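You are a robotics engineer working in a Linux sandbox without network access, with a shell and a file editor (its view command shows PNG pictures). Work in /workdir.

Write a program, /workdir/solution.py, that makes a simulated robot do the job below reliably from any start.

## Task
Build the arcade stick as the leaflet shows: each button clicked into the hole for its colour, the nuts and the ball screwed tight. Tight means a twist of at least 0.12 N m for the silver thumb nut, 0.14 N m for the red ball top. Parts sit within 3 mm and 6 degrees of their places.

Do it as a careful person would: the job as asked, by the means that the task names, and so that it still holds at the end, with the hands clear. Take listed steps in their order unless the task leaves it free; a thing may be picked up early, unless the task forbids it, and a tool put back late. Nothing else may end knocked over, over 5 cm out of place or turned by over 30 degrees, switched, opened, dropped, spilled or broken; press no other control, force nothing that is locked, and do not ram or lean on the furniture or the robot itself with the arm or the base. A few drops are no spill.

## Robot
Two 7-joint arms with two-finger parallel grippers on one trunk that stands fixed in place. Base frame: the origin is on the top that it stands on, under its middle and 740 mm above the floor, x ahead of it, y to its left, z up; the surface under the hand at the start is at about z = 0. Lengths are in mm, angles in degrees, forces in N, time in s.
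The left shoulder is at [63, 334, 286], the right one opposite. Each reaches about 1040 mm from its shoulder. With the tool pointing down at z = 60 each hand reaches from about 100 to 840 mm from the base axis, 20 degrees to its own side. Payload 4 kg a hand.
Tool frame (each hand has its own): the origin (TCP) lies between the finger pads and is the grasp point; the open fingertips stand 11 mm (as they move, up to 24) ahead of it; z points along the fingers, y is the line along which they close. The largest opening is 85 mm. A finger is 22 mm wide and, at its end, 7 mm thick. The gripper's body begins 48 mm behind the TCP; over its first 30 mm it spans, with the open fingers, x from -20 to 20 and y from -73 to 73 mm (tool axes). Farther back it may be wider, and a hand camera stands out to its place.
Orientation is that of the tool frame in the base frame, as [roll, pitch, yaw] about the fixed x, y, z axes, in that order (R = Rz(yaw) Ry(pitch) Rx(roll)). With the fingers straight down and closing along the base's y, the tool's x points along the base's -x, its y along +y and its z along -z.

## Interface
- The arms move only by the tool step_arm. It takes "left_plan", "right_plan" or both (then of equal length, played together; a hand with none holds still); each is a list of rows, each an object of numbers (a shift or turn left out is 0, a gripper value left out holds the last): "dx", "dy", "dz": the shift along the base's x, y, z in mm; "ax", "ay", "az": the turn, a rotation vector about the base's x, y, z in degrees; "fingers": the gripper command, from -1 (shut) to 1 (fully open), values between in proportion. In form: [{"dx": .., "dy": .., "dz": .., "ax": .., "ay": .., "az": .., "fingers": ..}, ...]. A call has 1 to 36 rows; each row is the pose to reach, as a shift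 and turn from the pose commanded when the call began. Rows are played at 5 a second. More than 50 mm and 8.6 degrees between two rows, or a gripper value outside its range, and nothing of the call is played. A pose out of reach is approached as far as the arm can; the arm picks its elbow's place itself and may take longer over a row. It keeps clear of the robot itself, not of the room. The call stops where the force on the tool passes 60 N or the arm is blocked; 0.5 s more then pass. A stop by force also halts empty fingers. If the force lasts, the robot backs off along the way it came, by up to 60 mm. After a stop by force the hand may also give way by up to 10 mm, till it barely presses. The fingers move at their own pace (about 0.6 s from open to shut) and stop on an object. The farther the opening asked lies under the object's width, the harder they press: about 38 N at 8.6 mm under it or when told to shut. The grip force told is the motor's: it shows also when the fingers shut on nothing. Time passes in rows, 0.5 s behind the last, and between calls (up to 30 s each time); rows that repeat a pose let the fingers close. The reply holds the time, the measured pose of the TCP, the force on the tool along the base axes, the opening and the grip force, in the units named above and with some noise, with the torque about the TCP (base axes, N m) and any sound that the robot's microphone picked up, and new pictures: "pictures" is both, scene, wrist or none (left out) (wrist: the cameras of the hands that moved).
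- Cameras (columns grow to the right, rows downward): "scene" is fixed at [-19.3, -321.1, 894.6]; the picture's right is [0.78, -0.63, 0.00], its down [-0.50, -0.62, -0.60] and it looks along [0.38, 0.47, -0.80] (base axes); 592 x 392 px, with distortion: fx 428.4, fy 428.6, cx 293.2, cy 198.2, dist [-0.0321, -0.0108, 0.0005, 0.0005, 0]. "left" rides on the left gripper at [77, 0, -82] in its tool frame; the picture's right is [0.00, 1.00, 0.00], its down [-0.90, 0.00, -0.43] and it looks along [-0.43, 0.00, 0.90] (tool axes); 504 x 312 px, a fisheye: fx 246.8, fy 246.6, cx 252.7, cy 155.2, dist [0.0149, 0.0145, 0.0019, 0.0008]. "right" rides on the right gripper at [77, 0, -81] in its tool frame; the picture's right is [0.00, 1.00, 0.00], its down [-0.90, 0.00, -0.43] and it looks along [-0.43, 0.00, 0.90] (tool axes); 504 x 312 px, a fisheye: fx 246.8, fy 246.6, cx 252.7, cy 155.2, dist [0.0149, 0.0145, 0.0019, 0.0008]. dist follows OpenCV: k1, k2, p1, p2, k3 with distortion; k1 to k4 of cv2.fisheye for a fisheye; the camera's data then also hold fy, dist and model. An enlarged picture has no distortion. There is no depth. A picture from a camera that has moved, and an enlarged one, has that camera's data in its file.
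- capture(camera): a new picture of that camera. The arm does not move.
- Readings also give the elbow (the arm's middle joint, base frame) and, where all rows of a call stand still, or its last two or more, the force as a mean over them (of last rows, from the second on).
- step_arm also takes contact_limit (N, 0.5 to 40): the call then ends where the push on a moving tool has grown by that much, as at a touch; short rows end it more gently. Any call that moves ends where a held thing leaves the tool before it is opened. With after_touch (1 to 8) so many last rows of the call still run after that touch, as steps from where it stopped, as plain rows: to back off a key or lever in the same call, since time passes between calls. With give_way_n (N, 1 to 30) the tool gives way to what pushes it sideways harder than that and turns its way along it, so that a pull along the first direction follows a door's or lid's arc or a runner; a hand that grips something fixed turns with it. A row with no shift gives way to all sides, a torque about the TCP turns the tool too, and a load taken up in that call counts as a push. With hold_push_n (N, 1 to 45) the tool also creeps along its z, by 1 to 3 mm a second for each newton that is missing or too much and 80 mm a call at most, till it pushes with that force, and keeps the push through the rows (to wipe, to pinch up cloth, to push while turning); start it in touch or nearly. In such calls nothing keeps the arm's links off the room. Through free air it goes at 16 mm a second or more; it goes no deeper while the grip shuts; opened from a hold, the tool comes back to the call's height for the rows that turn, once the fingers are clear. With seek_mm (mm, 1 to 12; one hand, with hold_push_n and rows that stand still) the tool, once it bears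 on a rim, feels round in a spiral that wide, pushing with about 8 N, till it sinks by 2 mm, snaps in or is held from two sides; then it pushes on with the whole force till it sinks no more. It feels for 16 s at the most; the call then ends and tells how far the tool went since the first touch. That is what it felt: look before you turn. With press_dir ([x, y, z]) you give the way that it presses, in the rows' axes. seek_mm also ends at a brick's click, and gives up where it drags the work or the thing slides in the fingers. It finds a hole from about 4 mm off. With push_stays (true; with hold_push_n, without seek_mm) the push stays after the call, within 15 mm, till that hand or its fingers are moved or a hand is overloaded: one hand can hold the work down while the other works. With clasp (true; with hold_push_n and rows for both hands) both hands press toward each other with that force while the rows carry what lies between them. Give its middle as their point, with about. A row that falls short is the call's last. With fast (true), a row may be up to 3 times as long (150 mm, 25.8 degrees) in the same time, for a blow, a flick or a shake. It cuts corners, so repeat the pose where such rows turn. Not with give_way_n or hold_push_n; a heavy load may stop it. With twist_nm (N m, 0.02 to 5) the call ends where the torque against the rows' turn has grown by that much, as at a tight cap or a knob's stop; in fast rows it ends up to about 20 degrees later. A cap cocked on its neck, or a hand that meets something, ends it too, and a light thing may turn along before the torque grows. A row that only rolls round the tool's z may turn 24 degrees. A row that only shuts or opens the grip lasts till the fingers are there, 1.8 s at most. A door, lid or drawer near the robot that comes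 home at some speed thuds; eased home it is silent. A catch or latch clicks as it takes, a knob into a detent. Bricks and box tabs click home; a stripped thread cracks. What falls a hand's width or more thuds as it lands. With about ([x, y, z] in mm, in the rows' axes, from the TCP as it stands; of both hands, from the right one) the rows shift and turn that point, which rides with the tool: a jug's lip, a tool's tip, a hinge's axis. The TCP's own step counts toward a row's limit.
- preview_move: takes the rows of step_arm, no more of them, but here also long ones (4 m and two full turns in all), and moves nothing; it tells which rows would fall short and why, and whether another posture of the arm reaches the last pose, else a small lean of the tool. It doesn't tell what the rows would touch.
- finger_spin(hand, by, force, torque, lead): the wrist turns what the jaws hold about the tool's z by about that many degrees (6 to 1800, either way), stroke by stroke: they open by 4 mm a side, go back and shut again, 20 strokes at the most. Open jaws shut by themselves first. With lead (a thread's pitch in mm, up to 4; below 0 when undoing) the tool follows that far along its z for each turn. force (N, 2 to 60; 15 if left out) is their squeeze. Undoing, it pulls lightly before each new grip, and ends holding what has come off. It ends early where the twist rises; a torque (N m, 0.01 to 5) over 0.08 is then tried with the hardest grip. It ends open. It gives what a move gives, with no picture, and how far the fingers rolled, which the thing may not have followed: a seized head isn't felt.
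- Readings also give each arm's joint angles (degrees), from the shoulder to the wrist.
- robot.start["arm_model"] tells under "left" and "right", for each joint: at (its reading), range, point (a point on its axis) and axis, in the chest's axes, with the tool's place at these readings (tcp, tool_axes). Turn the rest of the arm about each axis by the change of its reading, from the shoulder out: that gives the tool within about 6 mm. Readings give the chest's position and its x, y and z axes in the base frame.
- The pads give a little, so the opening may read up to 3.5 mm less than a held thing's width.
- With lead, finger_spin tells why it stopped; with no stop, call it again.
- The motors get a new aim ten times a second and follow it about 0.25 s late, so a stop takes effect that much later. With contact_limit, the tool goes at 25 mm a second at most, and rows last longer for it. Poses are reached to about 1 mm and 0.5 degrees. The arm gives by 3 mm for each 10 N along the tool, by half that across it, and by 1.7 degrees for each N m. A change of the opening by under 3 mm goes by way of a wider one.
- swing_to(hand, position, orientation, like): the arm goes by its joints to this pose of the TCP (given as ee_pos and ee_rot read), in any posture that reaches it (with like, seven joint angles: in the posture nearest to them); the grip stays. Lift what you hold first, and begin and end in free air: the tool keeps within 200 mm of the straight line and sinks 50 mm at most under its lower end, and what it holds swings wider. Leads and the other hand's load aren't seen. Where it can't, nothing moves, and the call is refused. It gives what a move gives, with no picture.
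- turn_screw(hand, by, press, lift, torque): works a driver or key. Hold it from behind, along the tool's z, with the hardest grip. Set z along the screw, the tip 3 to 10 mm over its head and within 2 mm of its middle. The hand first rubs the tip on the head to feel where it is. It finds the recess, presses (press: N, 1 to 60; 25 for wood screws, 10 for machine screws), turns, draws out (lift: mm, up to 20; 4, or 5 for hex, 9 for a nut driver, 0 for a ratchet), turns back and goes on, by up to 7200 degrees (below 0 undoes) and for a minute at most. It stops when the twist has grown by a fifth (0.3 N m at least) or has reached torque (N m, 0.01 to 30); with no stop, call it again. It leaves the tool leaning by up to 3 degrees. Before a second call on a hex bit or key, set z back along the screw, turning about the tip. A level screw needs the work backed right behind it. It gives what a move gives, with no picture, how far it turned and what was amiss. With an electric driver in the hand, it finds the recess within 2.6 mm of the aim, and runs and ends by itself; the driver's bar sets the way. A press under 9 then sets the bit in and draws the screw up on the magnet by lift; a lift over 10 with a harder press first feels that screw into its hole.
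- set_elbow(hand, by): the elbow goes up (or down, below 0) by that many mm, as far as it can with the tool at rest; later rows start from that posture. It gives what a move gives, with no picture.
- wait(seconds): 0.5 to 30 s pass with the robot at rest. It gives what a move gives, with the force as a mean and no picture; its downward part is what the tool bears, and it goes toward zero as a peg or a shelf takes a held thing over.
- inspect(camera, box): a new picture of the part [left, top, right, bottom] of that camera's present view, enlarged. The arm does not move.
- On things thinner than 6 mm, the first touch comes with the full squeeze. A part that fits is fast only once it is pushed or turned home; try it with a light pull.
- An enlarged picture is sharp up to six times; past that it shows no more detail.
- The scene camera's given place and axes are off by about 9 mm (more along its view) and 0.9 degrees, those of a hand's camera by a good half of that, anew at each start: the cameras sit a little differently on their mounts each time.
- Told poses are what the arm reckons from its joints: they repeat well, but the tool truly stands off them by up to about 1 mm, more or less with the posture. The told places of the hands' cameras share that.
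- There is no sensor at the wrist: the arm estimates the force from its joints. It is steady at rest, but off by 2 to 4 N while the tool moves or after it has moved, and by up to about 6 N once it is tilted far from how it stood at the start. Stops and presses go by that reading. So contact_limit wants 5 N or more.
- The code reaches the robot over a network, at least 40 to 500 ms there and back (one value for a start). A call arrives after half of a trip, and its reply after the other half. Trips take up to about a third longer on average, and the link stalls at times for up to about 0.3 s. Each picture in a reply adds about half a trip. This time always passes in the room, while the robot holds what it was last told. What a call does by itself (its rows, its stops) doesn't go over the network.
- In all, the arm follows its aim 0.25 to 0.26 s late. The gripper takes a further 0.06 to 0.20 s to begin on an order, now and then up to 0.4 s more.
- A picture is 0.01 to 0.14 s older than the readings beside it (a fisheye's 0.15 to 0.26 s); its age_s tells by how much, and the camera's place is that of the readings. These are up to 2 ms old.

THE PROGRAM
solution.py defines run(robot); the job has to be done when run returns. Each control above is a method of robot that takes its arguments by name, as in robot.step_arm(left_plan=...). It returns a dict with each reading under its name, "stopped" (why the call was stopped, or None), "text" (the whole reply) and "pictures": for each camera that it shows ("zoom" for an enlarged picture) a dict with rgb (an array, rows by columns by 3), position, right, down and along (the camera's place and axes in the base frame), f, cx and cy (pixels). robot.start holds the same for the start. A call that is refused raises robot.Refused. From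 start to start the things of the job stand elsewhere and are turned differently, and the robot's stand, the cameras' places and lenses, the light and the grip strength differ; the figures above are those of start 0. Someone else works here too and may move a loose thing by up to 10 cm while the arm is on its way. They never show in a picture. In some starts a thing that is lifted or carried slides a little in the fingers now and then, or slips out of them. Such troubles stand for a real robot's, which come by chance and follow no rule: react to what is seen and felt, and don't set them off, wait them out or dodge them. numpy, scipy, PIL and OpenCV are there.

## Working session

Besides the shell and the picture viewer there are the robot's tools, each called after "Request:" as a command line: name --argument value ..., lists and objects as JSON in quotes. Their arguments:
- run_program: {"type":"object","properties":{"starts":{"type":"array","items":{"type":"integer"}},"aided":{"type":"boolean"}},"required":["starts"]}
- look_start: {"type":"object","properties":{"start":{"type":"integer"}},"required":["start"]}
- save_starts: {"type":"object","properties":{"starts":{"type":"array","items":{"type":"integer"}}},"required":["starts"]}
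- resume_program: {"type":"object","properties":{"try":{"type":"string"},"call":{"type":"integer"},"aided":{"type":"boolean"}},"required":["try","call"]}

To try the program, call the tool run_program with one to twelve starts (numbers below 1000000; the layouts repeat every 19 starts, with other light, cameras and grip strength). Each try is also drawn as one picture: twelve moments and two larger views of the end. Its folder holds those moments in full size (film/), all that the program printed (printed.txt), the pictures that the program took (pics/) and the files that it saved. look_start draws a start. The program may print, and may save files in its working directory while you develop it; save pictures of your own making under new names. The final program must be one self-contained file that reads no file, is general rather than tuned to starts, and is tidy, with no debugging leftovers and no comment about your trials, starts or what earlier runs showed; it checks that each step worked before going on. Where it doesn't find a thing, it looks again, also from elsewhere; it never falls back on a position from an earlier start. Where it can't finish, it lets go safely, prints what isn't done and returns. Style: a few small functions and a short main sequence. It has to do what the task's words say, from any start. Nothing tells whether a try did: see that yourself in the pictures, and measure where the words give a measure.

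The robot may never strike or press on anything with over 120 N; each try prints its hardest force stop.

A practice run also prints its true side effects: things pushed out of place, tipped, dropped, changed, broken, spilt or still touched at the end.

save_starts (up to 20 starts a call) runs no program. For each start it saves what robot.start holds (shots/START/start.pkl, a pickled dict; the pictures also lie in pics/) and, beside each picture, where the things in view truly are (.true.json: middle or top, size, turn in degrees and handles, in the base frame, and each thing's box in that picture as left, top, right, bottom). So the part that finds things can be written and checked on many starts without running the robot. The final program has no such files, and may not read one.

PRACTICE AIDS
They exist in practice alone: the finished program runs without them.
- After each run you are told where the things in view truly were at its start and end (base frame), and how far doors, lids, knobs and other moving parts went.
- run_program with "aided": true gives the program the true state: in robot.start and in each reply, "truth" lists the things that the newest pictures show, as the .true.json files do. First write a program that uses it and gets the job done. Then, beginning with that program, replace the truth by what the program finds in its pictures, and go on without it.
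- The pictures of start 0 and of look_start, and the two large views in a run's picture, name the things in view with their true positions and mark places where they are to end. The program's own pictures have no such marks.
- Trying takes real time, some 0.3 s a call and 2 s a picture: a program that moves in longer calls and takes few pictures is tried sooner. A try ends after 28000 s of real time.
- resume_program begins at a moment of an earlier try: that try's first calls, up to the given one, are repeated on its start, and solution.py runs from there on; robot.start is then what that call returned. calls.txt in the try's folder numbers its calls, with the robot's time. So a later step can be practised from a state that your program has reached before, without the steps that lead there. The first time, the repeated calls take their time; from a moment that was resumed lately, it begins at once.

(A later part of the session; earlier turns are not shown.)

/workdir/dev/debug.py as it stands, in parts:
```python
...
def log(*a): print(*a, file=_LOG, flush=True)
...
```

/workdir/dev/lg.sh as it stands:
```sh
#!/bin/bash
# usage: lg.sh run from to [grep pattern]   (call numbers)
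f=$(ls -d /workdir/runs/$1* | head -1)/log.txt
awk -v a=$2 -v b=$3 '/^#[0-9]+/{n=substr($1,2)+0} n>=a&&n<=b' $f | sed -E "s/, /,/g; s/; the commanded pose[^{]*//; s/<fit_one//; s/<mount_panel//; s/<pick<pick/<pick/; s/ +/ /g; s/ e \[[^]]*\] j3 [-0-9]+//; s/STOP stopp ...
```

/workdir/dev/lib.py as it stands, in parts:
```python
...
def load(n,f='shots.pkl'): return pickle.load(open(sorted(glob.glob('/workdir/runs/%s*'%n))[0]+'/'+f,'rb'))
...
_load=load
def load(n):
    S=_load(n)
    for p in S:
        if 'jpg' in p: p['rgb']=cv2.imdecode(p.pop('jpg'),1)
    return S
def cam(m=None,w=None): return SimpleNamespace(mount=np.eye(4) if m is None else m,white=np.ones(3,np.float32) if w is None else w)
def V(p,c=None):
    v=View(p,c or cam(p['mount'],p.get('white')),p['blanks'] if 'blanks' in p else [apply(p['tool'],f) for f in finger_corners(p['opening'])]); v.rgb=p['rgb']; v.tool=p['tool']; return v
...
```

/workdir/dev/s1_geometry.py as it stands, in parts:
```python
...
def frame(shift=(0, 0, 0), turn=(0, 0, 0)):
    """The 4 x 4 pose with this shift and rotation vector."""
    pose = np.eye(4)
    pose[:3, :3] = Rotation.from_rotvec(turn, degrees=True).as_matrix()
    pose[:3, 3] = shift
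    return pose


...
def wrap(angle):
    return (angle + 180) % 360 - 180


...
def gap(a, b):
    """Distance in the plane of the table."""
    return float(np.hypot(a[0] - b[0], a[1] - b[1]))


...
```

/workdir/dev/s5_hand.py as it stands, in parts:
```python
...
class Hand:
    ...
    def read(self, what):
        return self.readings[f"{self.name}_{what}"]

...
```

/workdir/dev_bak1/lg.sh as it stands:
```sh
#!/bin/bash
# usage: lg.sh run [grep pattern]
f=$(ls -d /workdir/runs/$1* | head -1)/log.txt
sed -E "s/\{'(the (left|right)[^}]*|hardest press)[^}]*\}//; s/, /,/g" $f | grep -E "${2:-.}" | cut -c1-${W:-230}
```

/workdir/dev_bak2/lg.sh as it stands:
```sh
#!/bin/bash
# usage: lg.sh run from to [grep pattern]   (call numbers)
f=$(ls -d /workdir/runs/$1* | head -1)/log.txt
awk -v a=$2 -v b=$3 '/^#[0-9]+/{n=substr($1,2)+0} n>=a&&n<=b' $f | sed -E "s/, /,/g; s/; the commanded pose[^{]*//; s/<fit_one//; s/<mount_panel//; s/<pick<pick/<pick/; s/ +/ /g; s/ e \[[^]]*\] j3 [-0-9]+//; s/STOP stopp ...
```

View /workdir/tmp/a.png

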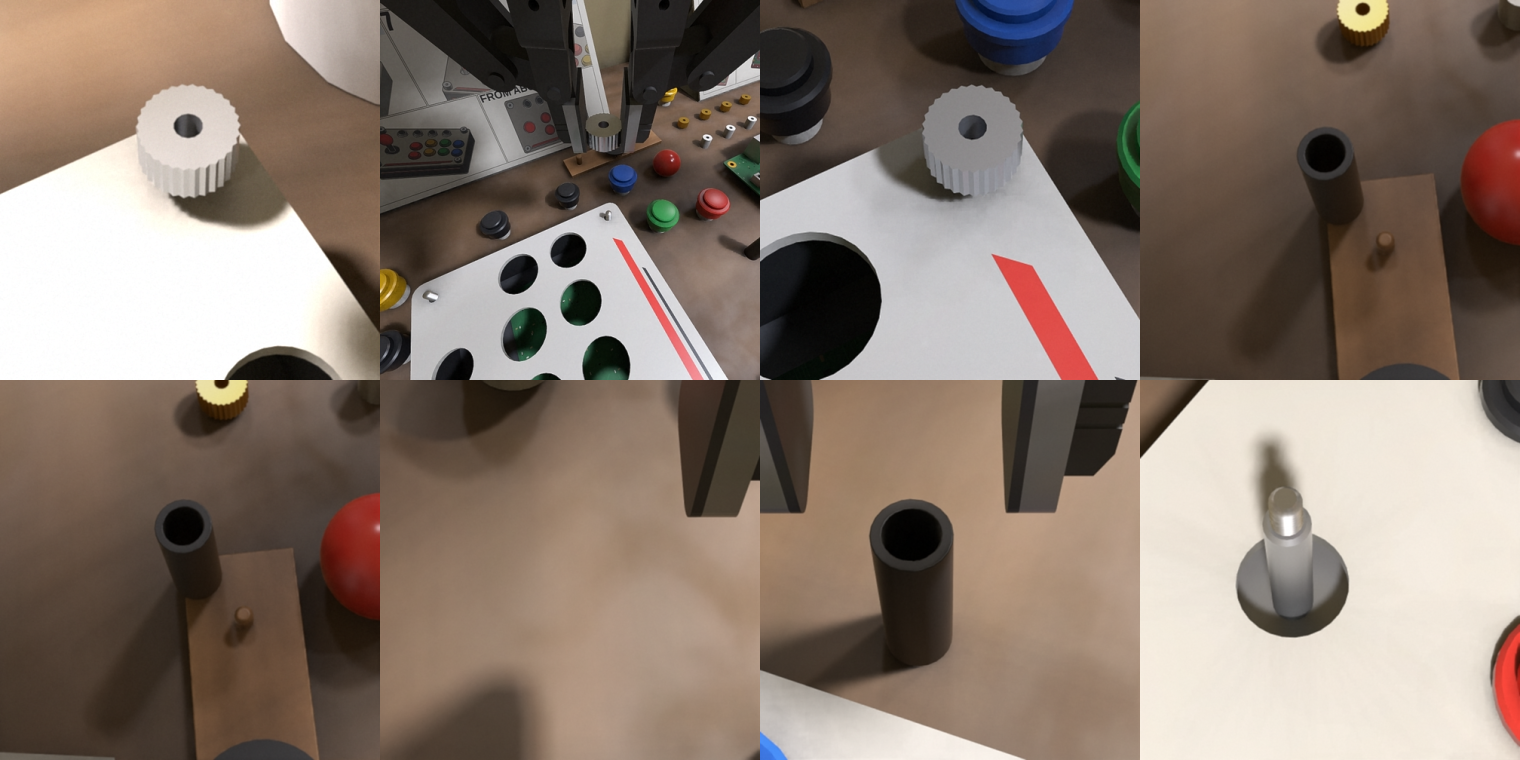

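```bash
cd /workdir; for s in 38 39 40 41 42 44 45 46 47 48 51 53; do echo -n "$s: "; grep -E "^    (lower|click)|press<lower|LEAN" runs/021_start$s/log.txt | sed -E 's/.*press<lower.*/SEEK/; s/.*LEAN/L/; s/ +lower insert<fit ([a-z]{3})[a-z ]* (T|F)[a-z]+ off \[ *([-0-9.]+) +([-0-9.]+) +([-0-9.]+) *\]/\1\2(\3,\4,\5)/; s/ +click.* z /c/' | sed -E 's/(\.[0-9])[0-9]/\1/g' | tr '\n' ' '; echo; done; grep -c snap runs/021_start3[89]/log.txt
```

```text
38: L blaT(0.1,0.6,-2.3) c-0.3 blaT(-0.0,-0.8,-2.9) c-0.6 L blaT(0.0,-0.5,-1.9) c0.1 L L L redT(0.,-0.0,-2.) c0.6 redT(0.5,0.4,-2.1) c-0.5 yelT(0.0,0.2,-1.8) c-0.5 L greT(-0.0,0.1,-2.4) c-0.4 greT(0.3,0.4,-1.9) c-0.3 bluT(-0.0,0.1,-1.8) c-0.5 L bluT(0.0,0.2,-2.1) c0.5 L SEEK sleT(1.4,-0.7,-0.2) SEEK dusT(-0.2,-0.8,-2.) 
39: blaT(-0.6,-0.0,-2.3) c-0.4 blaT(0.4,0.1,-2.1) c-0.4 blaT(0.1,0.2,-1.8) c-0.4 blaT(-0.2,-0.2,-2.4) c-0.4 L redT(-0.4,-0.1,-2.) c0.5 L redT(0.3,0.0,-2.) c0.6 L yelT(-0.1,-0.1,-2.8) c0.7 yelT(0.3,0.0,-1.5) c-0.4 greT(0.5,-0.2,-1.9) c-0.6 L greT(0.2,-0.0,-1.8) c0.5 L bluT(-0.7,0.4,-2.2) c0.6 bluT(0.4,0.0,-1.3) c-0.3 SEEK sleT(-1.5,-1.0,-0.) L SEEK dusT(-2.7,1.1,-0.9) 
40: L SEEK thuT(0.3,-3.3,-2.1) L thuT(0.1,-0.6,-2.1) thuT(0.6,-0.4,-1.1) thuT(0.5,-0.3,0.1) L 
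41: L SEEK blaT(1.0,-1.6,-2.4) c0.2 blaT(-0.0,0.0,-2.) c-0.2 blaT(0.1,-0.3,-2.7) c-0.3 blaT(0.0,-0.2,-2.1) c-0.2 redT(-0.1,-0.0,-1.8) c-0.0 L redT(-0.4,-0.2,-2.2) c0.6 yelT(0.4,0.1,-2.1) c-0.3 L yelT(-0.1,0.3,-2.0) c1.2 L greT(-0.3,-0.4,-1.9) c0.8 bluT(0.2,-0.0,-1.9) c-0.3 SEEK sleT(-0.7,-1.0,-0.1) 
42: blaT(0.0,0.5,-2.3) c-0.3 blaT(-0.2,-0.1,-2.5) c-0.5 blaT(-0.3,-0.1,-3.) c-0.5 blaT(-0.4,0.0,-2.) c-0.3 redT(0.1,0.2,-2.2) c-0.3 L redT(0.1,-0.7,-2.1) c0.7 yelT(-0.2,-0.2,-2.8) c-0.4 L yelT(-0.1,-0.,-1.7) c1.1 greT(0.0,0.4,-1.2) c-0.3 greT(-0.2,0.1,-2.3) c-0.2 L bluT(0.2,-0.0,-2.8) c0.7 bluT(-0.3,-0.2,-1.5) c-0.4 L 
44: SEEK blaT(0.,-2.6,-4.) c-0.5 blaT(0.0,-0.5,-2.5) c-0.5 blaT(-0.4,-0.1,-2.1) c-0.3 blaT(-0.7,-0.1,-2.) c-0.6 redT(0.2,-0.2,-2.2) c-0.6 L redT(0.6,0.2,-1.7) c0.8 yelT(-0.0,-0.0,-1.1) c-0.4 L yelT(0.0,0.0,-1.5) c0.5 L greT(0.1,0.1,-2.5) c0.4 greT(0.2,0.2,-2.1) c-0.4 bluT(0.4,-0.0,-2.5) c-0.4 
45: thuT(0.5,0.9,-1.1) L SEEK thuT(-1.4,-0.5,-0.2) L SEEK thuT(-0.4,-6.9,-1.7) SEEK thuT(2.0,-0.4,-1.3) 
46: blaT(-0.3,0.6,-2.5) c-0.2 blaT(0.0,0.0,-2.6) c-0.7 blaT(0.3,-0.2,-1.6) c-0.5 blaT(-0.3,0.3,-2.2) c-0.4 redT(-0.4,0.4,-2.2) c-0.4 redT(-0.2,0.4,-1.7) c-0.5 yelT(0.8,0.1,-2.3) c-0.4 L yelT(-0.1,0.3,-2.4) c1.0 L greT(0.2,0.7,-1.9) c0.8 bluT(-0.,-0.1,-1.8) c-0.4 L 
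47: blaT(0.0,-0.1,-2.4) c-1.1 blaT(0.0,-0.6,-2.4) c-1.2 blaT(-0.0,0.2,-2.6) c-1.0 blaT(-0.0,0.2,-1.7) c-1.2 L redT(0.1,-0.4,-1.8) c-0.1 L redT(-0.0,-0.0,-2.7) c-0.0 yelT(-0.2,0.0,-1.8) c-0.9 yelT(-0.1,0.5,-1.9) c-1.0 greT(0.2,-0.0,-2.2) c-0.8 L greT(-0.4,-0.3,-2.2) c-0.1 bluT(0.2,-0.8,-1.8) c-0.8 L bluT(0.0,-0.5,-2.3) c0.7 sleT(0.0,0.4,-0.1) 
48: L thuT(0.1,-0.1,0.2) SEEK thuT(0.2,-2.2,-0.9) SEEK thuT(-1.8,-0.5,-0.1) SEEK thuT(-0.7,-1.3,0.3) L 
51: SEEK thuT(-0.1,-2.1,0.7) L SEEK thuT(-1.,-1.6,-0.0) thuT(-0.1,-0.5,0.1) thuT(-0.1,-0.0,0.2) 
53: blaT(-0.1,-0.4,-2.5) c-1.3 blaT(-0.2,-0.2,-1.8) c-1.4 blaT(0.0,0.2,-2.1) c-0.3 blaT(0.1,0.4,-2.4) c-0.1 redT(-0.1,-0.2,-2.2) c-0.2 redT(-0.2,0.2,-2.) c-0.2 yelT(0.4,0.1,-2.5) c-0.0 yelT(-0.0,-0.7,-1.5) c-1.0 greT(0.4,-0.0,-1.8) c-1.1 greT(0.1,0.1,-1.7) c-1.0 bluT(-0.4,0.0,-2.1) c-1.1 bluT(-0.3,0.1,-1.8) c-1.0 SEEK sleT(-1.6,-1.8,0.1) L SEEK dusT(0.7,-3.1,-0.9) 
runs/021_start38/log.txt:10
runs/021_start39/log.txt:12
```

```bash
cd /workdir; W=150 dev/lg.sh 021_start39 0 2000 | awk '/PICK yellow/{n++} n==1' | head -36; for s in 40 45 48 51; do echo == $s; grep -E "STEP.*tighten|^#[0-9]+ tighten.*(strokes|REFUSED|STOP)" runs/021_start$s/log.txt | sed -E "s/^#[0-9]+ tighten<go (.) t ([0-9]+).*\] F.*j7 [-0-9]+ /\1\2 /; s/\{'fingers rolled': ([-0-9]+).0, 'strokes': ([0-9]+)\}/\1:\2/; s/ +/ /g; s/== STEP [0-9]+ tighten/\n/" | tr '\n' ' ' | cut -c1-900; echo; done
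```

```text
== PICK yellow button [128. -37. 0.] left 0
 choose_grip pick<pick LEAN
#228 swing<travel<approach l t 462.6 [300.2,220.2,170.1] [-179.8,0.1,73.7] F [1.0,0.9,-1.4] w 85.1 0.1 j7 -97 
#229 swing<travel<approach l t 465.5 [132.0,-34.2,169.3] [-179.9,11.9,40.4] F [0.7,-0.2,-0.5] w 85.1 0.0 j7 -98 
#231 descend<pick l t 470.2 [131.0,-33.8,78.4] [-179.9,11.9,40.4] F [0.0,0.2,-0.8] w 47.1 0.0 j7 -90 
#232 shot 51 confirm<pick
 pinpoint identify<confirm yellow button [126.64 -36.6 0. ] s1.02
#233 descend<pick l t 471.8 [130.3,-33.8,64.6] [180.0,11.9,40.4] F [0.0,0.1,-0.1] w 47.1 0.0 j7 -89 
#234 descend<pick l t 473.7 [129.9,-32.8,44.7] [179.9,12.2,40.6] F [0.8,0.9,-0.9] w 47.1 0.0 j7 -87 
#235 grip<pick l t 475.0 [129.8,-32.7,44.8] [179.9,12.2,40.6] F [0.8,-0.1,0.2] w 33.2 27.5 j7 -87 
#236 rise<pick l t 476.4 [130.0,-33.3,59.3] [179.9,12.2,40.6] F [0.2,0.9,-0.8] w 33.2 28.0 j7 -88 
#237 rise<pick l t 477.9 [130.3,-32.9,170.2] [179.9,12.1,40.7] F [0.2,0.3,-1.0] w 33.2 27.8 j7 -98 
#238 swing<travel<approach l t 481.0 [342.0,79.9,170.3] [179.8,12.0,62.6] F [-0.4,0.1,-0.5] w 33.2 27.5 j7 -83 
#240 shot 52 check_load<insert<fit
 align check_load<insert [ 339.09 75.99 125.58 -0. -0. -117.36] q0.58 d[ 0.02 -0.95]
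#241 shot 53 check_panel<insert<fit
 align check_panel<insert [321.06 94.54 52. -89.89] q0.74 d[ 0.62 -0.11 0.05]
#242 descend<lower<insert l t 485.4 [340.4,78.8,104.3] [-179.7,12.0,62.6] F [0.7,0.4,-0.5] w 33.2 28.2 j7 -78 
#243 lower<insert<fit l t 488.2 [341.2,78.7,77.9] [-179.7,12.0,62.6] F [-0.3,0.2,-1.3] w 33.2 28.3 j7 -76 
 lower insert<fit yellow button True off [-0.1 -0.13 -2.82]
#244 grip<release<insert l t 489.4 [341.5,78.5,79.0] [-179.7,12.0,62.6] F [-0.2,0.1,-1.4] w 38.8 0.2 j7 -76 
#245 click<fit<go l t 490.7 [341.0,78.5,100.0] [-179.8,12.0,62.6] F [-0.5,1.8,-1.6] w 38.8 0.1 j7 -78 
#246 grip<click<fit l t 492.0 [341.0,78.5,99.9] [-179.7,12.0,62.6] F [-0.4,1.5,-1.3] w 0.0 22.2 j7 -78 
#247 click<fit<go l t 494.6 [340.9,78.6,86.6] [-179.7,12.0,62.6] F [-0.1,0.9,1.1] w 0.0 23.0 j7 -77 STOP touch{'heard': 'snap'}
#248 press<click<fit l t 495.9 [341.2,78.4,86.4] [-179.8,11.9,62.6] F [-3.5,3.2,19.5] w 0.0 17.9 j7 -77 
 click fit<go z 0.7
#249 rise<fit<go l t 497.2 [341.4,78.3,94.0] [-179.7,12.0,62.6] F [0.0,-0.2,-1.2] w 0.0 22.8 j7 -77 
#250 rise<fit<go l t 498.5 [341.1,78.4,170.3] [179.9,12.0,62.7] F [0.7,-0.6,-0.3] w 0.0 23.2 j7 -83 
#251 grip<rise<fit l t 500.2 [341.1,78.2,170.2] [-180.0,12.0,62.7] F [-0.1,-0.5,-1.0] w 85.1 0.1 j7 -83 
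#252 shot 54 is_seated<fit<go
 search_near is_seated<fit [338.1 74.07 52. -89.89] s0.93
== STEP 252 fit ('yellow button',array([ 20.,-23.]))
== 40
  ('thumb nut', array([-111., 71.])) r419 60:1 r428 60:1 r437 60:1 r447 60:1 r456 60:1 r465 60:1 r475 60:1 r484 60:1 r493 60:1 r502 60:1 r511 60:1 r520 60:1 r529 60:1 r538 60:1 r548 60:1 r557 60:1 r567 60:1 r575 60:1 r585 60:1 r593 60:1 r602 60:1 r611 60:1 r620 60:1 r629 60:1 r638 60:1 r646 60:1 r655 60:1 r664 60:1 r672 60:1 r681 60:1 r690 60:1 r699 60:1 r708 60:1 r716 60:1 r725 60:1 r734 60:1 r749 STOP the twist at the wrist rose to the torque asked for 21:2   ('thumb nut', array([-111., -71.])) r767 60:1 r776 60:1 r785 60:1 r794 60:1 r802 60:1 r811 60:1 r820 60:1 r828 60:1 r837 60:1 r846 60:1 r854 60:1 r864 60:1 r872 60:1 r881 60:1 r890 60:1 r899 60:1 r907 60:1 r916 60:1 r925 60:1 r934 60:1 r943 60:1 r951 60:1 r960 60:1 r969 60:1 r978 60:1 r987 60:1 r995 60:1 r1004 60:1 r1013 60:1 r1022 60:1 r1030 60:1 r1039 60:1 r1048 60:1 r1057 60:1 r1065 60:1 r1074 60:1 r1091 STOP the twist at the w

== 45
  ('thumb nut', array([-111., -71.])) l370 60:1 l379 60:1 l387 60:1 l396 60:1 l404 60:1 l413 60:1 l421 60:1 l430 60:1 l438 60:1 l446 60:1 l454 60:1 l463 60:1 l471 60:1 l480 60:1 l488 60:1 l497 60:1 l506 60:1 l514 60:1 l523 60:1 l531 60:1 l540 60:1 l548 60:1 l557 60:1 l565 60:1 l574 60:1 l582 60:1 l591 60:1 l599 60:1 l608 60:1 l616 60:1 l625 60:1 l633 60:1 l642 60:1 l650 60:1 l659 60:1 l667 60:1 l682 STOP the twist at the wrist rose to the torque asked for 27:2   ('thumb nut', array([-111., 71.])) r761 720:6 r810 720:5 r869 720:6 r883 STOP the twist at the wrist rose to the torque asked for 25:2 

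== 48
  ('thumb nut', array([-111., -71.])) r386 60:2 r401 60:2 r415 60:2 r429 60:2 r442 60:2 r456 60:2 r470 60:2 r484 60:2 r498 60:2 r511 60:2 r525 60:2 r539 60:2 r553 60:2 r567 60:2 r581 60:2 r595 60:2 r610 60:2 r623 60:2 r638 60:2 r652 60:2 r666 60:2 r680 60:2 r694 60:2 r707 60:2 r721 60:2 r735 60:2 r749 60:2 r764 60:2 r777 60:2 r791 60:2 r805 60:2 r819 60:2 r833 60:2 r848 60:2 r862 60:2 r876 60:2 r895 STOP the twist at the wrist rose to the torque asked for 22:2   ('thumb nut', array([111., -71.])) r970 720:6 r1029 720:6 r1088 720:6 r1157 STOP the twist at the wrist rose to the torque asked for 333:9 

== 51
  ('thumb nut', array([-111., -71.])) r441 60:1 r450 60:1 r459 60:1 r469 60:1 r478 60:1 r488 60:1 r497 60:1 r506 60:1 r515 60:1 r525 60:1 r534 60:1 r543 60:1 r552 60:1 r561 60:1 r571 60:1 r580 60:1 r590 60:1 r599 60:1 r608 60:1 r617 60:1 r626 60:1 r636 60:1 r645 60:1 r654 60:1 r664 60:1 r673 60:1 r682 60:1 r691 60:1 r701 60:1 r710 60:1 r719 60:1 r728 60:1 r737 60:1 r747 60:1 r756 60:1 r765 60:1 r783 60:2 r801 60:3 r815 STOP the twist at the wrist rose to the torque asked for 2:2   ('thumb nut', array([111., -71.])) r882 720:5 r940 720:5 r998 720:5 r1068 207:8 r1111 STOP the twist at the wrist rose to the torque asked for 122:6 
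```

```bash
cd /workdir; cat > tmp/t15.py <<'E'
exec(open('/workdir/dev/lib.py').read())
for s in (40,45,48,51):
    S=_load('021_start%d'%s); H={}
    for p in S:
        if p['truth'] and ('is_seated' in p['tag'] or 'check_panel' in p['tag']):
            for t in p['truth']:
                if 'nut' in t['name'] and 55<t['centre'][2]<70:
                    k=(round(t['centre'][0]/60),round(t['centre'][1]/60)); v=(t['centre'][2],t['yaw'])
                    if not H.get(k) or H[k][-1]!=v: H.setdefault(k,[]).append(v)
    print(s,[(v,round(-wrap(v[-1][1]-v[-2][1]))) for v in H.values() if v[-1][0]<60])
print(S[-1]['truth'][4])
E
python3 tmp/t15.py
cat > tmp/sv.py <<'E'
exec(open('/workdir/dev/lib.py').read())
import re
def survey_data(run):
    S=load(run); L=open(glob.glob('/workdir/runs/%s*'%run)[0]+'/log.txt').read(); CK=_load(run,'ck.pkl'); c=CK[min(CK)]
    C={'left':cam(*c['cams'][0][:2]),'right':cam(*c['cams'][1][:2])}
    vs=[V(p,C[p['hand']]) for p in S[:12]]
    m=np.array(re.findall(r'fit_mount calibrate<mount_panel \[(.*?)\]',L)[0].split(),float); rails=frame(m[:3],m[3:])
    T=[]
    for p in S[:12]:
        for t in p['truth']:
            if not any(t['name']==u['name'] and gap(t['centre'],u['centre'])<3 for u in T): T.append(t)
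    return vs,c['case'],rails,T
E
cat > tmp/t16.py <<'E'
exec(open('/workdir/tmp/sv.py').read())
for s in (38,39,40,41,44,45,46,48,51):
    vs,case,rails,T=survey_data('021_start%d'%s); print(s,len(T),sorted({t['name'] for t in T}) if s==38 else '')
E
python3 tmp/t16.py
```

```text
40 [([(63.0, 78.0), (58.0, 47.0)], 31), ([(63.0, -115.0), (58.0, -146.0)], 31)]
45 [([(63.0, 54.0), (63.0, 52.0), (58.0, 19.0)], 33), ([(63.0, 173.0), (63.0, 172.0), (58.0, 133.0)], 39)]
48 [([(63.0, -165.0), (58.0, 167.0)], 28), ([(63.0, 144.0), (63.0, 145.0), (58.0, 111.0)], 34)]
51 [([(63.0, -164.0), (63.0, -163.0), (58.0, 164.0)], 33), ([(63.0, 147.0), (58.0, 113.0)], 34)]
{'name': 'silver thumb nut', 'centre': [341.0, 83.0, 63.0], 'size': [20.0, 20.0, 13.0], 'yaw': -102.0, 'tilt': 0, 'foot_top_z': [57.0, 70.0]}
38 16 ['arcade stick case', 'blue arcade button', 'button panel', 'dust disc', 'green arcade button', 'lever sleeve', 'red arcade button', 'silver thumb nut', 'yellow arcade button']
39 16 
40 16 
41 16 
44 16 
45 16 
46 16 
48 16 
51 16 
```

```bash
cd /workdir; ls; ls dev; wc -l dev/s[0-9]_*.py; cat dev/s1_geometry.py dev/s2_view.py
```

```text
__pycache__
dev
dev_bak1
dev_bak2
pics
runs
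shots
solution.py
start0
tmp
base.py
base2.py
debug.py
e1.py
e2.py
e3.py
e4.py
e5.py
e6.py
e7.py
e8.py
e9.py
ed.py
fit0.py
lg.sh
lib.py
mk.sh
mont.py
nospin.py
old
s1_geometry.py
s2_view.py
s3_kit.py
s4_table.py
s5_hand.py
s6_bench.py
s7_panel.py
s8_parts.py
s9_main.py
vis0.py
  129 dev/s1_geometry.py
  173 dev/s2_view.py
  101 dev/s3_kit.py
  108 dev/s4_table.py
  210 dev/s5_hand.py
  141 dev/s6_bench.py
  159 dev/s7_panel.py
  260 dev/s8_parts.py
   55 dev/s9_main.py
 1336 total
"""Builds the arcade stick as its leaflet shows. Lengths are in mm, angles in degrees."""
from collections import namedtuple
from itertools import permutations, product
from types import SimpleNamespace

import cv2
import numpy as np
from scipy.ndimage import gaussian_filter1d
from scipy.optimize import least_squares, linear_sum_assignment
from scipy.spatial.transform import Rotation

UP = np.array([0.0, 0.0, 1.0])


class Setback(Exception):
    """A step went wrong, and may be tried again."""


class NoWay(Setback):
    """The arm has no way to a pose."""


class Unfinished(Exception):
    """The job cannot be carried on."""


# ---------------------------------------------------------------- geometry

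def frame(shift=(0, 0, 0), turn=(0, 0, 0)):
    """The 4 x 4 pose with this shift and rotation vector."""
    pose = np.eye(4)
    pose[:3, :3] = Rotation.from_rotvec(turn, degrees=True).as_matrix()
    pose[:3, 3] = shift
    return pose


def apply(pose, points):
    return np.asarray(points, float) @ pose[:3, :3].T + pose[:3, 3]


def turn_of(pose):
    return Rotation.from_matrix(pose[:3, :3]).as_rotvec(degrees=True)


def bearing(vector):
    return np.degrees(np.arctan2(vector[1], vector[0]))


def towards(angle):
    return np.array([np.cos(np.radians(angle)), np.sin(np.radians(angle)), 0.0])


def wrap(angle):
    return (angle + 180) % 360 - 180


def unit(vectors):
    return vectors / (np.linalg.norm(vectors, axis=-1, keepdims=True) + 1e-9)


def gap(a, b):
    """Distance in the plane of the table."""
    return float(np.hypot(a[0] - b[0], a[1] - b[1]))


def grid(reach, step):
    x, y = np.meshgrid(*[np.arange(-reach, reach + step / 2, step)] * 2)
    return np.c_[x.ravel(), y.ravel(), np.zeros(x.size)]


def tool_pose(point, heading, lean=0):
    """Fingers down, the hand camera looking towards the heading; a lean takes the wrist back."""
    return frame(point, (0, 0, heading)) @ frame(turn=(0, 180 - lean, 0))


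def raised(pose, by):
    return frame(by * UP) @ pose


def heading_of(pose):
    return bearing(pose[:3, 1]) - 90


# An outline has one row for each point: its place, its tangent (the outside lies to
# the right), and +1 or -1 where the outside is known to be the brighter or darker side.

def rim(centre, radius, contrast=0, count=32):
    angles = np.linspace(0, 2 * np.pi, count, endpoint=False)
    out = np.c_[np.cos(angles), np.sin(angles), np.zeros(count)]
    return np.c_[np.add(centre, radius * out), np.cross(UP, out), np.full(count, contrast)]


def flanks(eye, x, y, radius, low, high, contrast=0, count=6):
    """The two sides of an upright cylinder as seen from the eye."""
    axis = np.c_[np.full(count, x), np.full(count, y), np.linspace(low, high, count)]
    right = unit(np.cross([x - eye[0], y - eye[1], 0], UP))
    return np.vstack([np.c_[axis + side * radius * right, np.tile(side * UP, (count, 1)),
                            np.full(count, contrast)] for side in (1, -1)])


def moved(pose, outline):
    return np.c_[apply(pose, outline[:, :3]), outline[:, 3:6] @ pose[:3, :3].T, outline[:, 6]]


def turned_shape(stack, bore=0.0):
    """The shape of a stack of upright cylinders (radius, low, high): its outline as an eye sees it."""
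    def shape(eye):
        outline = np.vstack([rim((0, 0, z), radius) for radius, *ends in stack for z in ends]
                            + [flanks(eye, 0, 0, radius, low + 1, high - 1, 0, int(high - low) // 3)
                               for radius, low, high in stack])
        ray = eye - outline[:, :3]
        nearest = -(outline[:, :2] * ray[:, :2]).sum(1) / (ray[:, :2] ** 2).sum(1)
        seen = np.ones(len(outline), bool)
        for radius, low, high in stack:
            first, last = (np.maximum((z - outline[:, 2]) / ray[:, 2], 0) for z in (low, high))
            passes = outline[:, :2] + np.clip(nearest, first, last)[:, None] * ray[:, :2]
            seen &= (last == first) | (np.linalg.norm(passes, axis=1) > radius - 0.1)
        return np.vstack([outline[seen], rim((0, 0, stack[-1][2]), bore, -1, 16 if bore else 0)])
    return shape


def ball_shape(radius, height):
    def shape(eye):
        sight = eye - height * UP
        share = radius / np.linalg.norm(sight)
        facing = frame(height * UP, Rotation.align_vectors(sight, UP)[0].as_rotvec(degrees=True))
        return moved(facing, rim(share * radius * UP, radius * np.sqrt(1 - share ** 2), 0, 48))
    return shape


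# ---------------------------------------------------------------- pictures

class View:
    """An enlarged picture with the fingers and their load blanked out.

    The camera holds what is known of it: how it sits on its mount, and the colour it gives to white.
    """

    def __init__(self, picture, camera, blanks):
        self.camera, self.told = camera, frame(picture["position"])
        self.told[:3, :3] = Rotation.from_matrix(np.c_[picture["right"], picture["down"], picture["along"]]).as_matrix()
        self.focal, self.middle = picture["f"], np.array([picture["cx"], picture["cy"]])
        self.image = cv2.GaussianBlur(np.sqrt(picture["rgb"].astype(np.float32) / 255), (0, 0), 0.8)
        self.fields = {}
        for corners in blanks:
            pixels = np.clip(self.pixels(corners), -5000, 5000).astype(np.int32)
            cv2.fillConvexPoly(self.image, cv2.convexHull(pixels), (np.nan,) * 3)

    @property
    def pose(self):
        return self.told @ self.camera.mount

    @property
    def eye(self):
        return self.pose[:3, 3]

    def pixels(self, points):
        local = (points - self.eye) @ self.pose[:3, :3]
        return self.middle + self.focal * local[..., :2] / np.maximum(local[..., 2:], 1e-3)

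    def tints(self):
        """At each pixel the logarithms of red over green and of green over blue; nought for white."""
        smooth = cv2.GaussianBlur(self.image, (0, 0), 0.8) / self.camera.white
        return -2 * np.diff(np.log(smooth + 0.02), axis=2).astype(np.float32)

    def support(self, outline, shifts, grain):
        """How well the picture's edges follow the outline at each shift (up to 1); NaN out of sight."""
        if len(shifts) > 400:
            return np.concatenate([self.support(outline, some, grain) for some in np.array_split(shifts, 2)])
        distance = np.linalg.norm(outline[:, :3].mean(0) + shifts.mean(0) - self.eye)
        blur = max(1, round(grain * self.focal / distance))
        if blur not in self.fields:
            self.fields[blur] = edge_field(self.image, blur)
        points = shifts[:, None] + outline[:, :3]
        start = self.pixels(points)
        x, y = np.moveaxis(unit(self.pixels(points + outline[:, 3:6]) - start), 2, 0)
        fit = (sample(self.fields[blur], start) * np.dstack([y * y - x * x, -2 * x * y])).sum(2)
        seen = np.isfinite(fit).mean(1)
        return np.where(seen > 0.6, np.nan_to_num(fit).mean(1) / np.maximum(seen, 0.9), np.nan)

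    def edges(self, outline, reach):
        """For each outline point: the best edge within reach, its normal, and whether it is clear."""
        start = self.pixels(outline[:, :3])
        along = unit(self.pixels(outline[:, :3] + 0.1 * outline[:, 3:6]) - start)
        normal = np.c_[-along[:, 1], along[:, 0]]
        span = max(2.5, reach * self.focal / np.linalg.norm(outline[:, :3].mean(0) - self.eye))
        steps = np.arange(-int(2 * span) - 1, int(2 * span) + 2) / 2
        profile = sample(self.image, start[:, None] + steps[:, None] * normal[:, None])
        slope = gaussian_filter1d(profile, 1.0, axis=1, order=1, mode="nearest")
        contrast = outline[:, 6:]
        power = np.where(contrast != 0, contrast * slope.sum(2), np.abs(slope).sum(2))
        seen = np.isfinite(power).all(1)
        power = np.nan_to_num(power)
        best = (power * (1 - 0.5 * (steps / span) ** 2))[:, 1:-1].argmax(1) + 1
        before, peak, after = (power[np.arange(len(best)), best + i] for i in (-1, 0, 1))
        between = np.clip(0.5 * (before - after) / np.minimum(before - 2 * peak + after, -1e-9), -1, 1)
        found = start + (steps[best] + between / 2)[:, None] * normal
        return found, normal, seen & (peak > 0.012) & (np.abs(between) < 1), seen


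def sample(image, pixels):
    pixels = pixels.astype(np.float32)
    return cv2.remap(image, pixels[..., 0], pixels[..., 1], cv2.INTER_LINEAR,
                     borderMode=cv2.BORDER_CONSTANT, borderValue=(np.nan,) * 4)


def edge_field(image, blur):
    """At each pixel the edge's normal, at twice its angle: of length 1 where the edge is clear."""
    image = cv2.GaussianBlur(image, (0, 0), 0.6 * blur)
    dx, dy = (cv2.Sobel(image, cv2.CV_32F, i, 1 - i, scale=blur / 8) for i in (1, 0))
    field = np.dstack([(dx * dx - dy * dy).sum(2), (2 * dx * dy).sum(2)])
    return field / ((dx * dx + dy * dy).sum(2, keepdims=True) + 0.012 ** 2)


def outline_in(view, shape, pose):
    return shape(apply(np.linalg.inv(pose), view.eye))


FLAT, FREE = (0, 1, 5), (0, 1, 2, 3, 4, 5)


def align(views, shape, pose, free, reaches):
    """Fits a shape's pose to the pictures' edges along the free axes.

    Returns the pose and the share of the outline in sight that lies on edges.
    """
    for reach in reaches:
        start, matches, total = pose, [], 0
        for view in views:
            outline = outline_in(view, shape, pose)
            found, normal, clear, seen = view.edges(moved(pose, outline), reach)
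            matches.append((view, outline[clear, :3], found[clear], normal[clear]))
            total += seen.sum()

        def update(change):
            step = np.zeros(6)
            step[list(free)] = change
            return start @ frame(step[:3], step[3:])

        def misses(change):
            trial = update(change)
            return np.concatenate([((view.pixels(apply(trial, points)) - found) * normal).sum(1)
                                   for view, points, found, normal in matches] + [0.05 * change])

        change = least_squares(misses, np.zeros(len(free)), loss="cauchy", f_scale=max(1, reach)).x
        pose, error = update(change), np.abs(misses(change)[:-len(change)])
    near = max(1.2, 0.5 * views[0].focal / np.linalg.norm(pose[:3, 3] - views[0].eye))
    return pose, (error < near).sum() / max(total, 30)


def search_near(views, shape, pose, shifts, grain, yaws=(0,)):
    """The best of these shifts and turns of a shape's pose, and its support."""
    best = (pose, -1.0)
    for yaw in yaws:
        turned = pose @ frame(turn=(0, 0, yaw))
        scores = np.array([view.support(moved(turned, outline_in(view, shape, turned)), shifts, grain)
                           for view in views])
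        score = np.nansum(scores, 0) / np.maximum(np.isfinite(scores).sum(0), 1)
        if score.max() > best[1]:
            best = (frame(shifts[score.argmax()]) @ turned, score.max())
    return best


def search_plate(view, drawing, height):
    """Where the drawing of a flat thing (4 mm a pixel) best matches the picture, and how well."""
    def features(image):
        greenness = image[..., 1] - (image[..., 0] + image[..., 2]) / 2
        return cv2.GaussianBlur(np.dstack([image.mean(2), 4 * greenness]).astype(np.float32), (0, 0), 0.8)

    centre = view.eye + view.pose[:3, 2] * (view.eye[2] - height) / -view.pose[2, 2]
    u, v = np.meshgrid(*[np.arange(-480, 480, 4.0)] * 2)
    picture, pattern, best = features(view.image), features(drawing), (None, -1.0)
    for yaw in range(0, 360, 4):
        plane = frame(centre, (0, 0, yaw))
        flat = sample(picture, view.pixels(apply(plane, np.dstack([u, v, 0 * u]))))
        flat = np.where(np.isnan(flat), np.nanmean(picture, (0, 1)) + 0.01 * np.sin(u, dtype=np.float32)[..., None], flat)
        _, score, _, corner = cv2.minMaxLoc(cv2.matchTemplate(flat, pattern, cv2.TM_CCOEFF_NORMED))
        if score > best[1]:
            x, y = 4 * np.array(corner) + 2 * np.array(drawing.shape[1::-1]) - 482
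            best = (plane @ frame((x, y, 0)), score)
    return best


def fit_mount(views, shape, pose):
    """Finds how a camera sits on its mount from its views of one flat thing. Returns as align does."""
    camera, points = views[0].camera, shape(1000 * UP)[:, :3]
    guesses = [search_near([view], shape, pose, grid(26, 2), 2, range(-6, 7, 2))[0] for view in views]

    def update(change):
        camera.mount = frame(change[:3], change[3:6])
        return pose @ frame((*change[6:8], 0), change[8] * UP)

    def misses(change):
        places = apply(update(change), points)
        return np.concatenate([(view.pixels(places) - pixels).ravel()
                               for view, pixels in zip(views, seen)] + [change[:3], 6 * change[3:6]])

    for free in ((0, 1, 2, 5), FREE):
        seen = [view.pixels(apply(align([view], shape, guess, free, (2, 1, 1))[0], points))
                for view, guess in zip(views, guesses)]
        guesses = [update(least_squares(misses, np.zeros(9)).x)] * len(views)
    return align(views, shape, guesses[0], FLAT, (1, 1))
```

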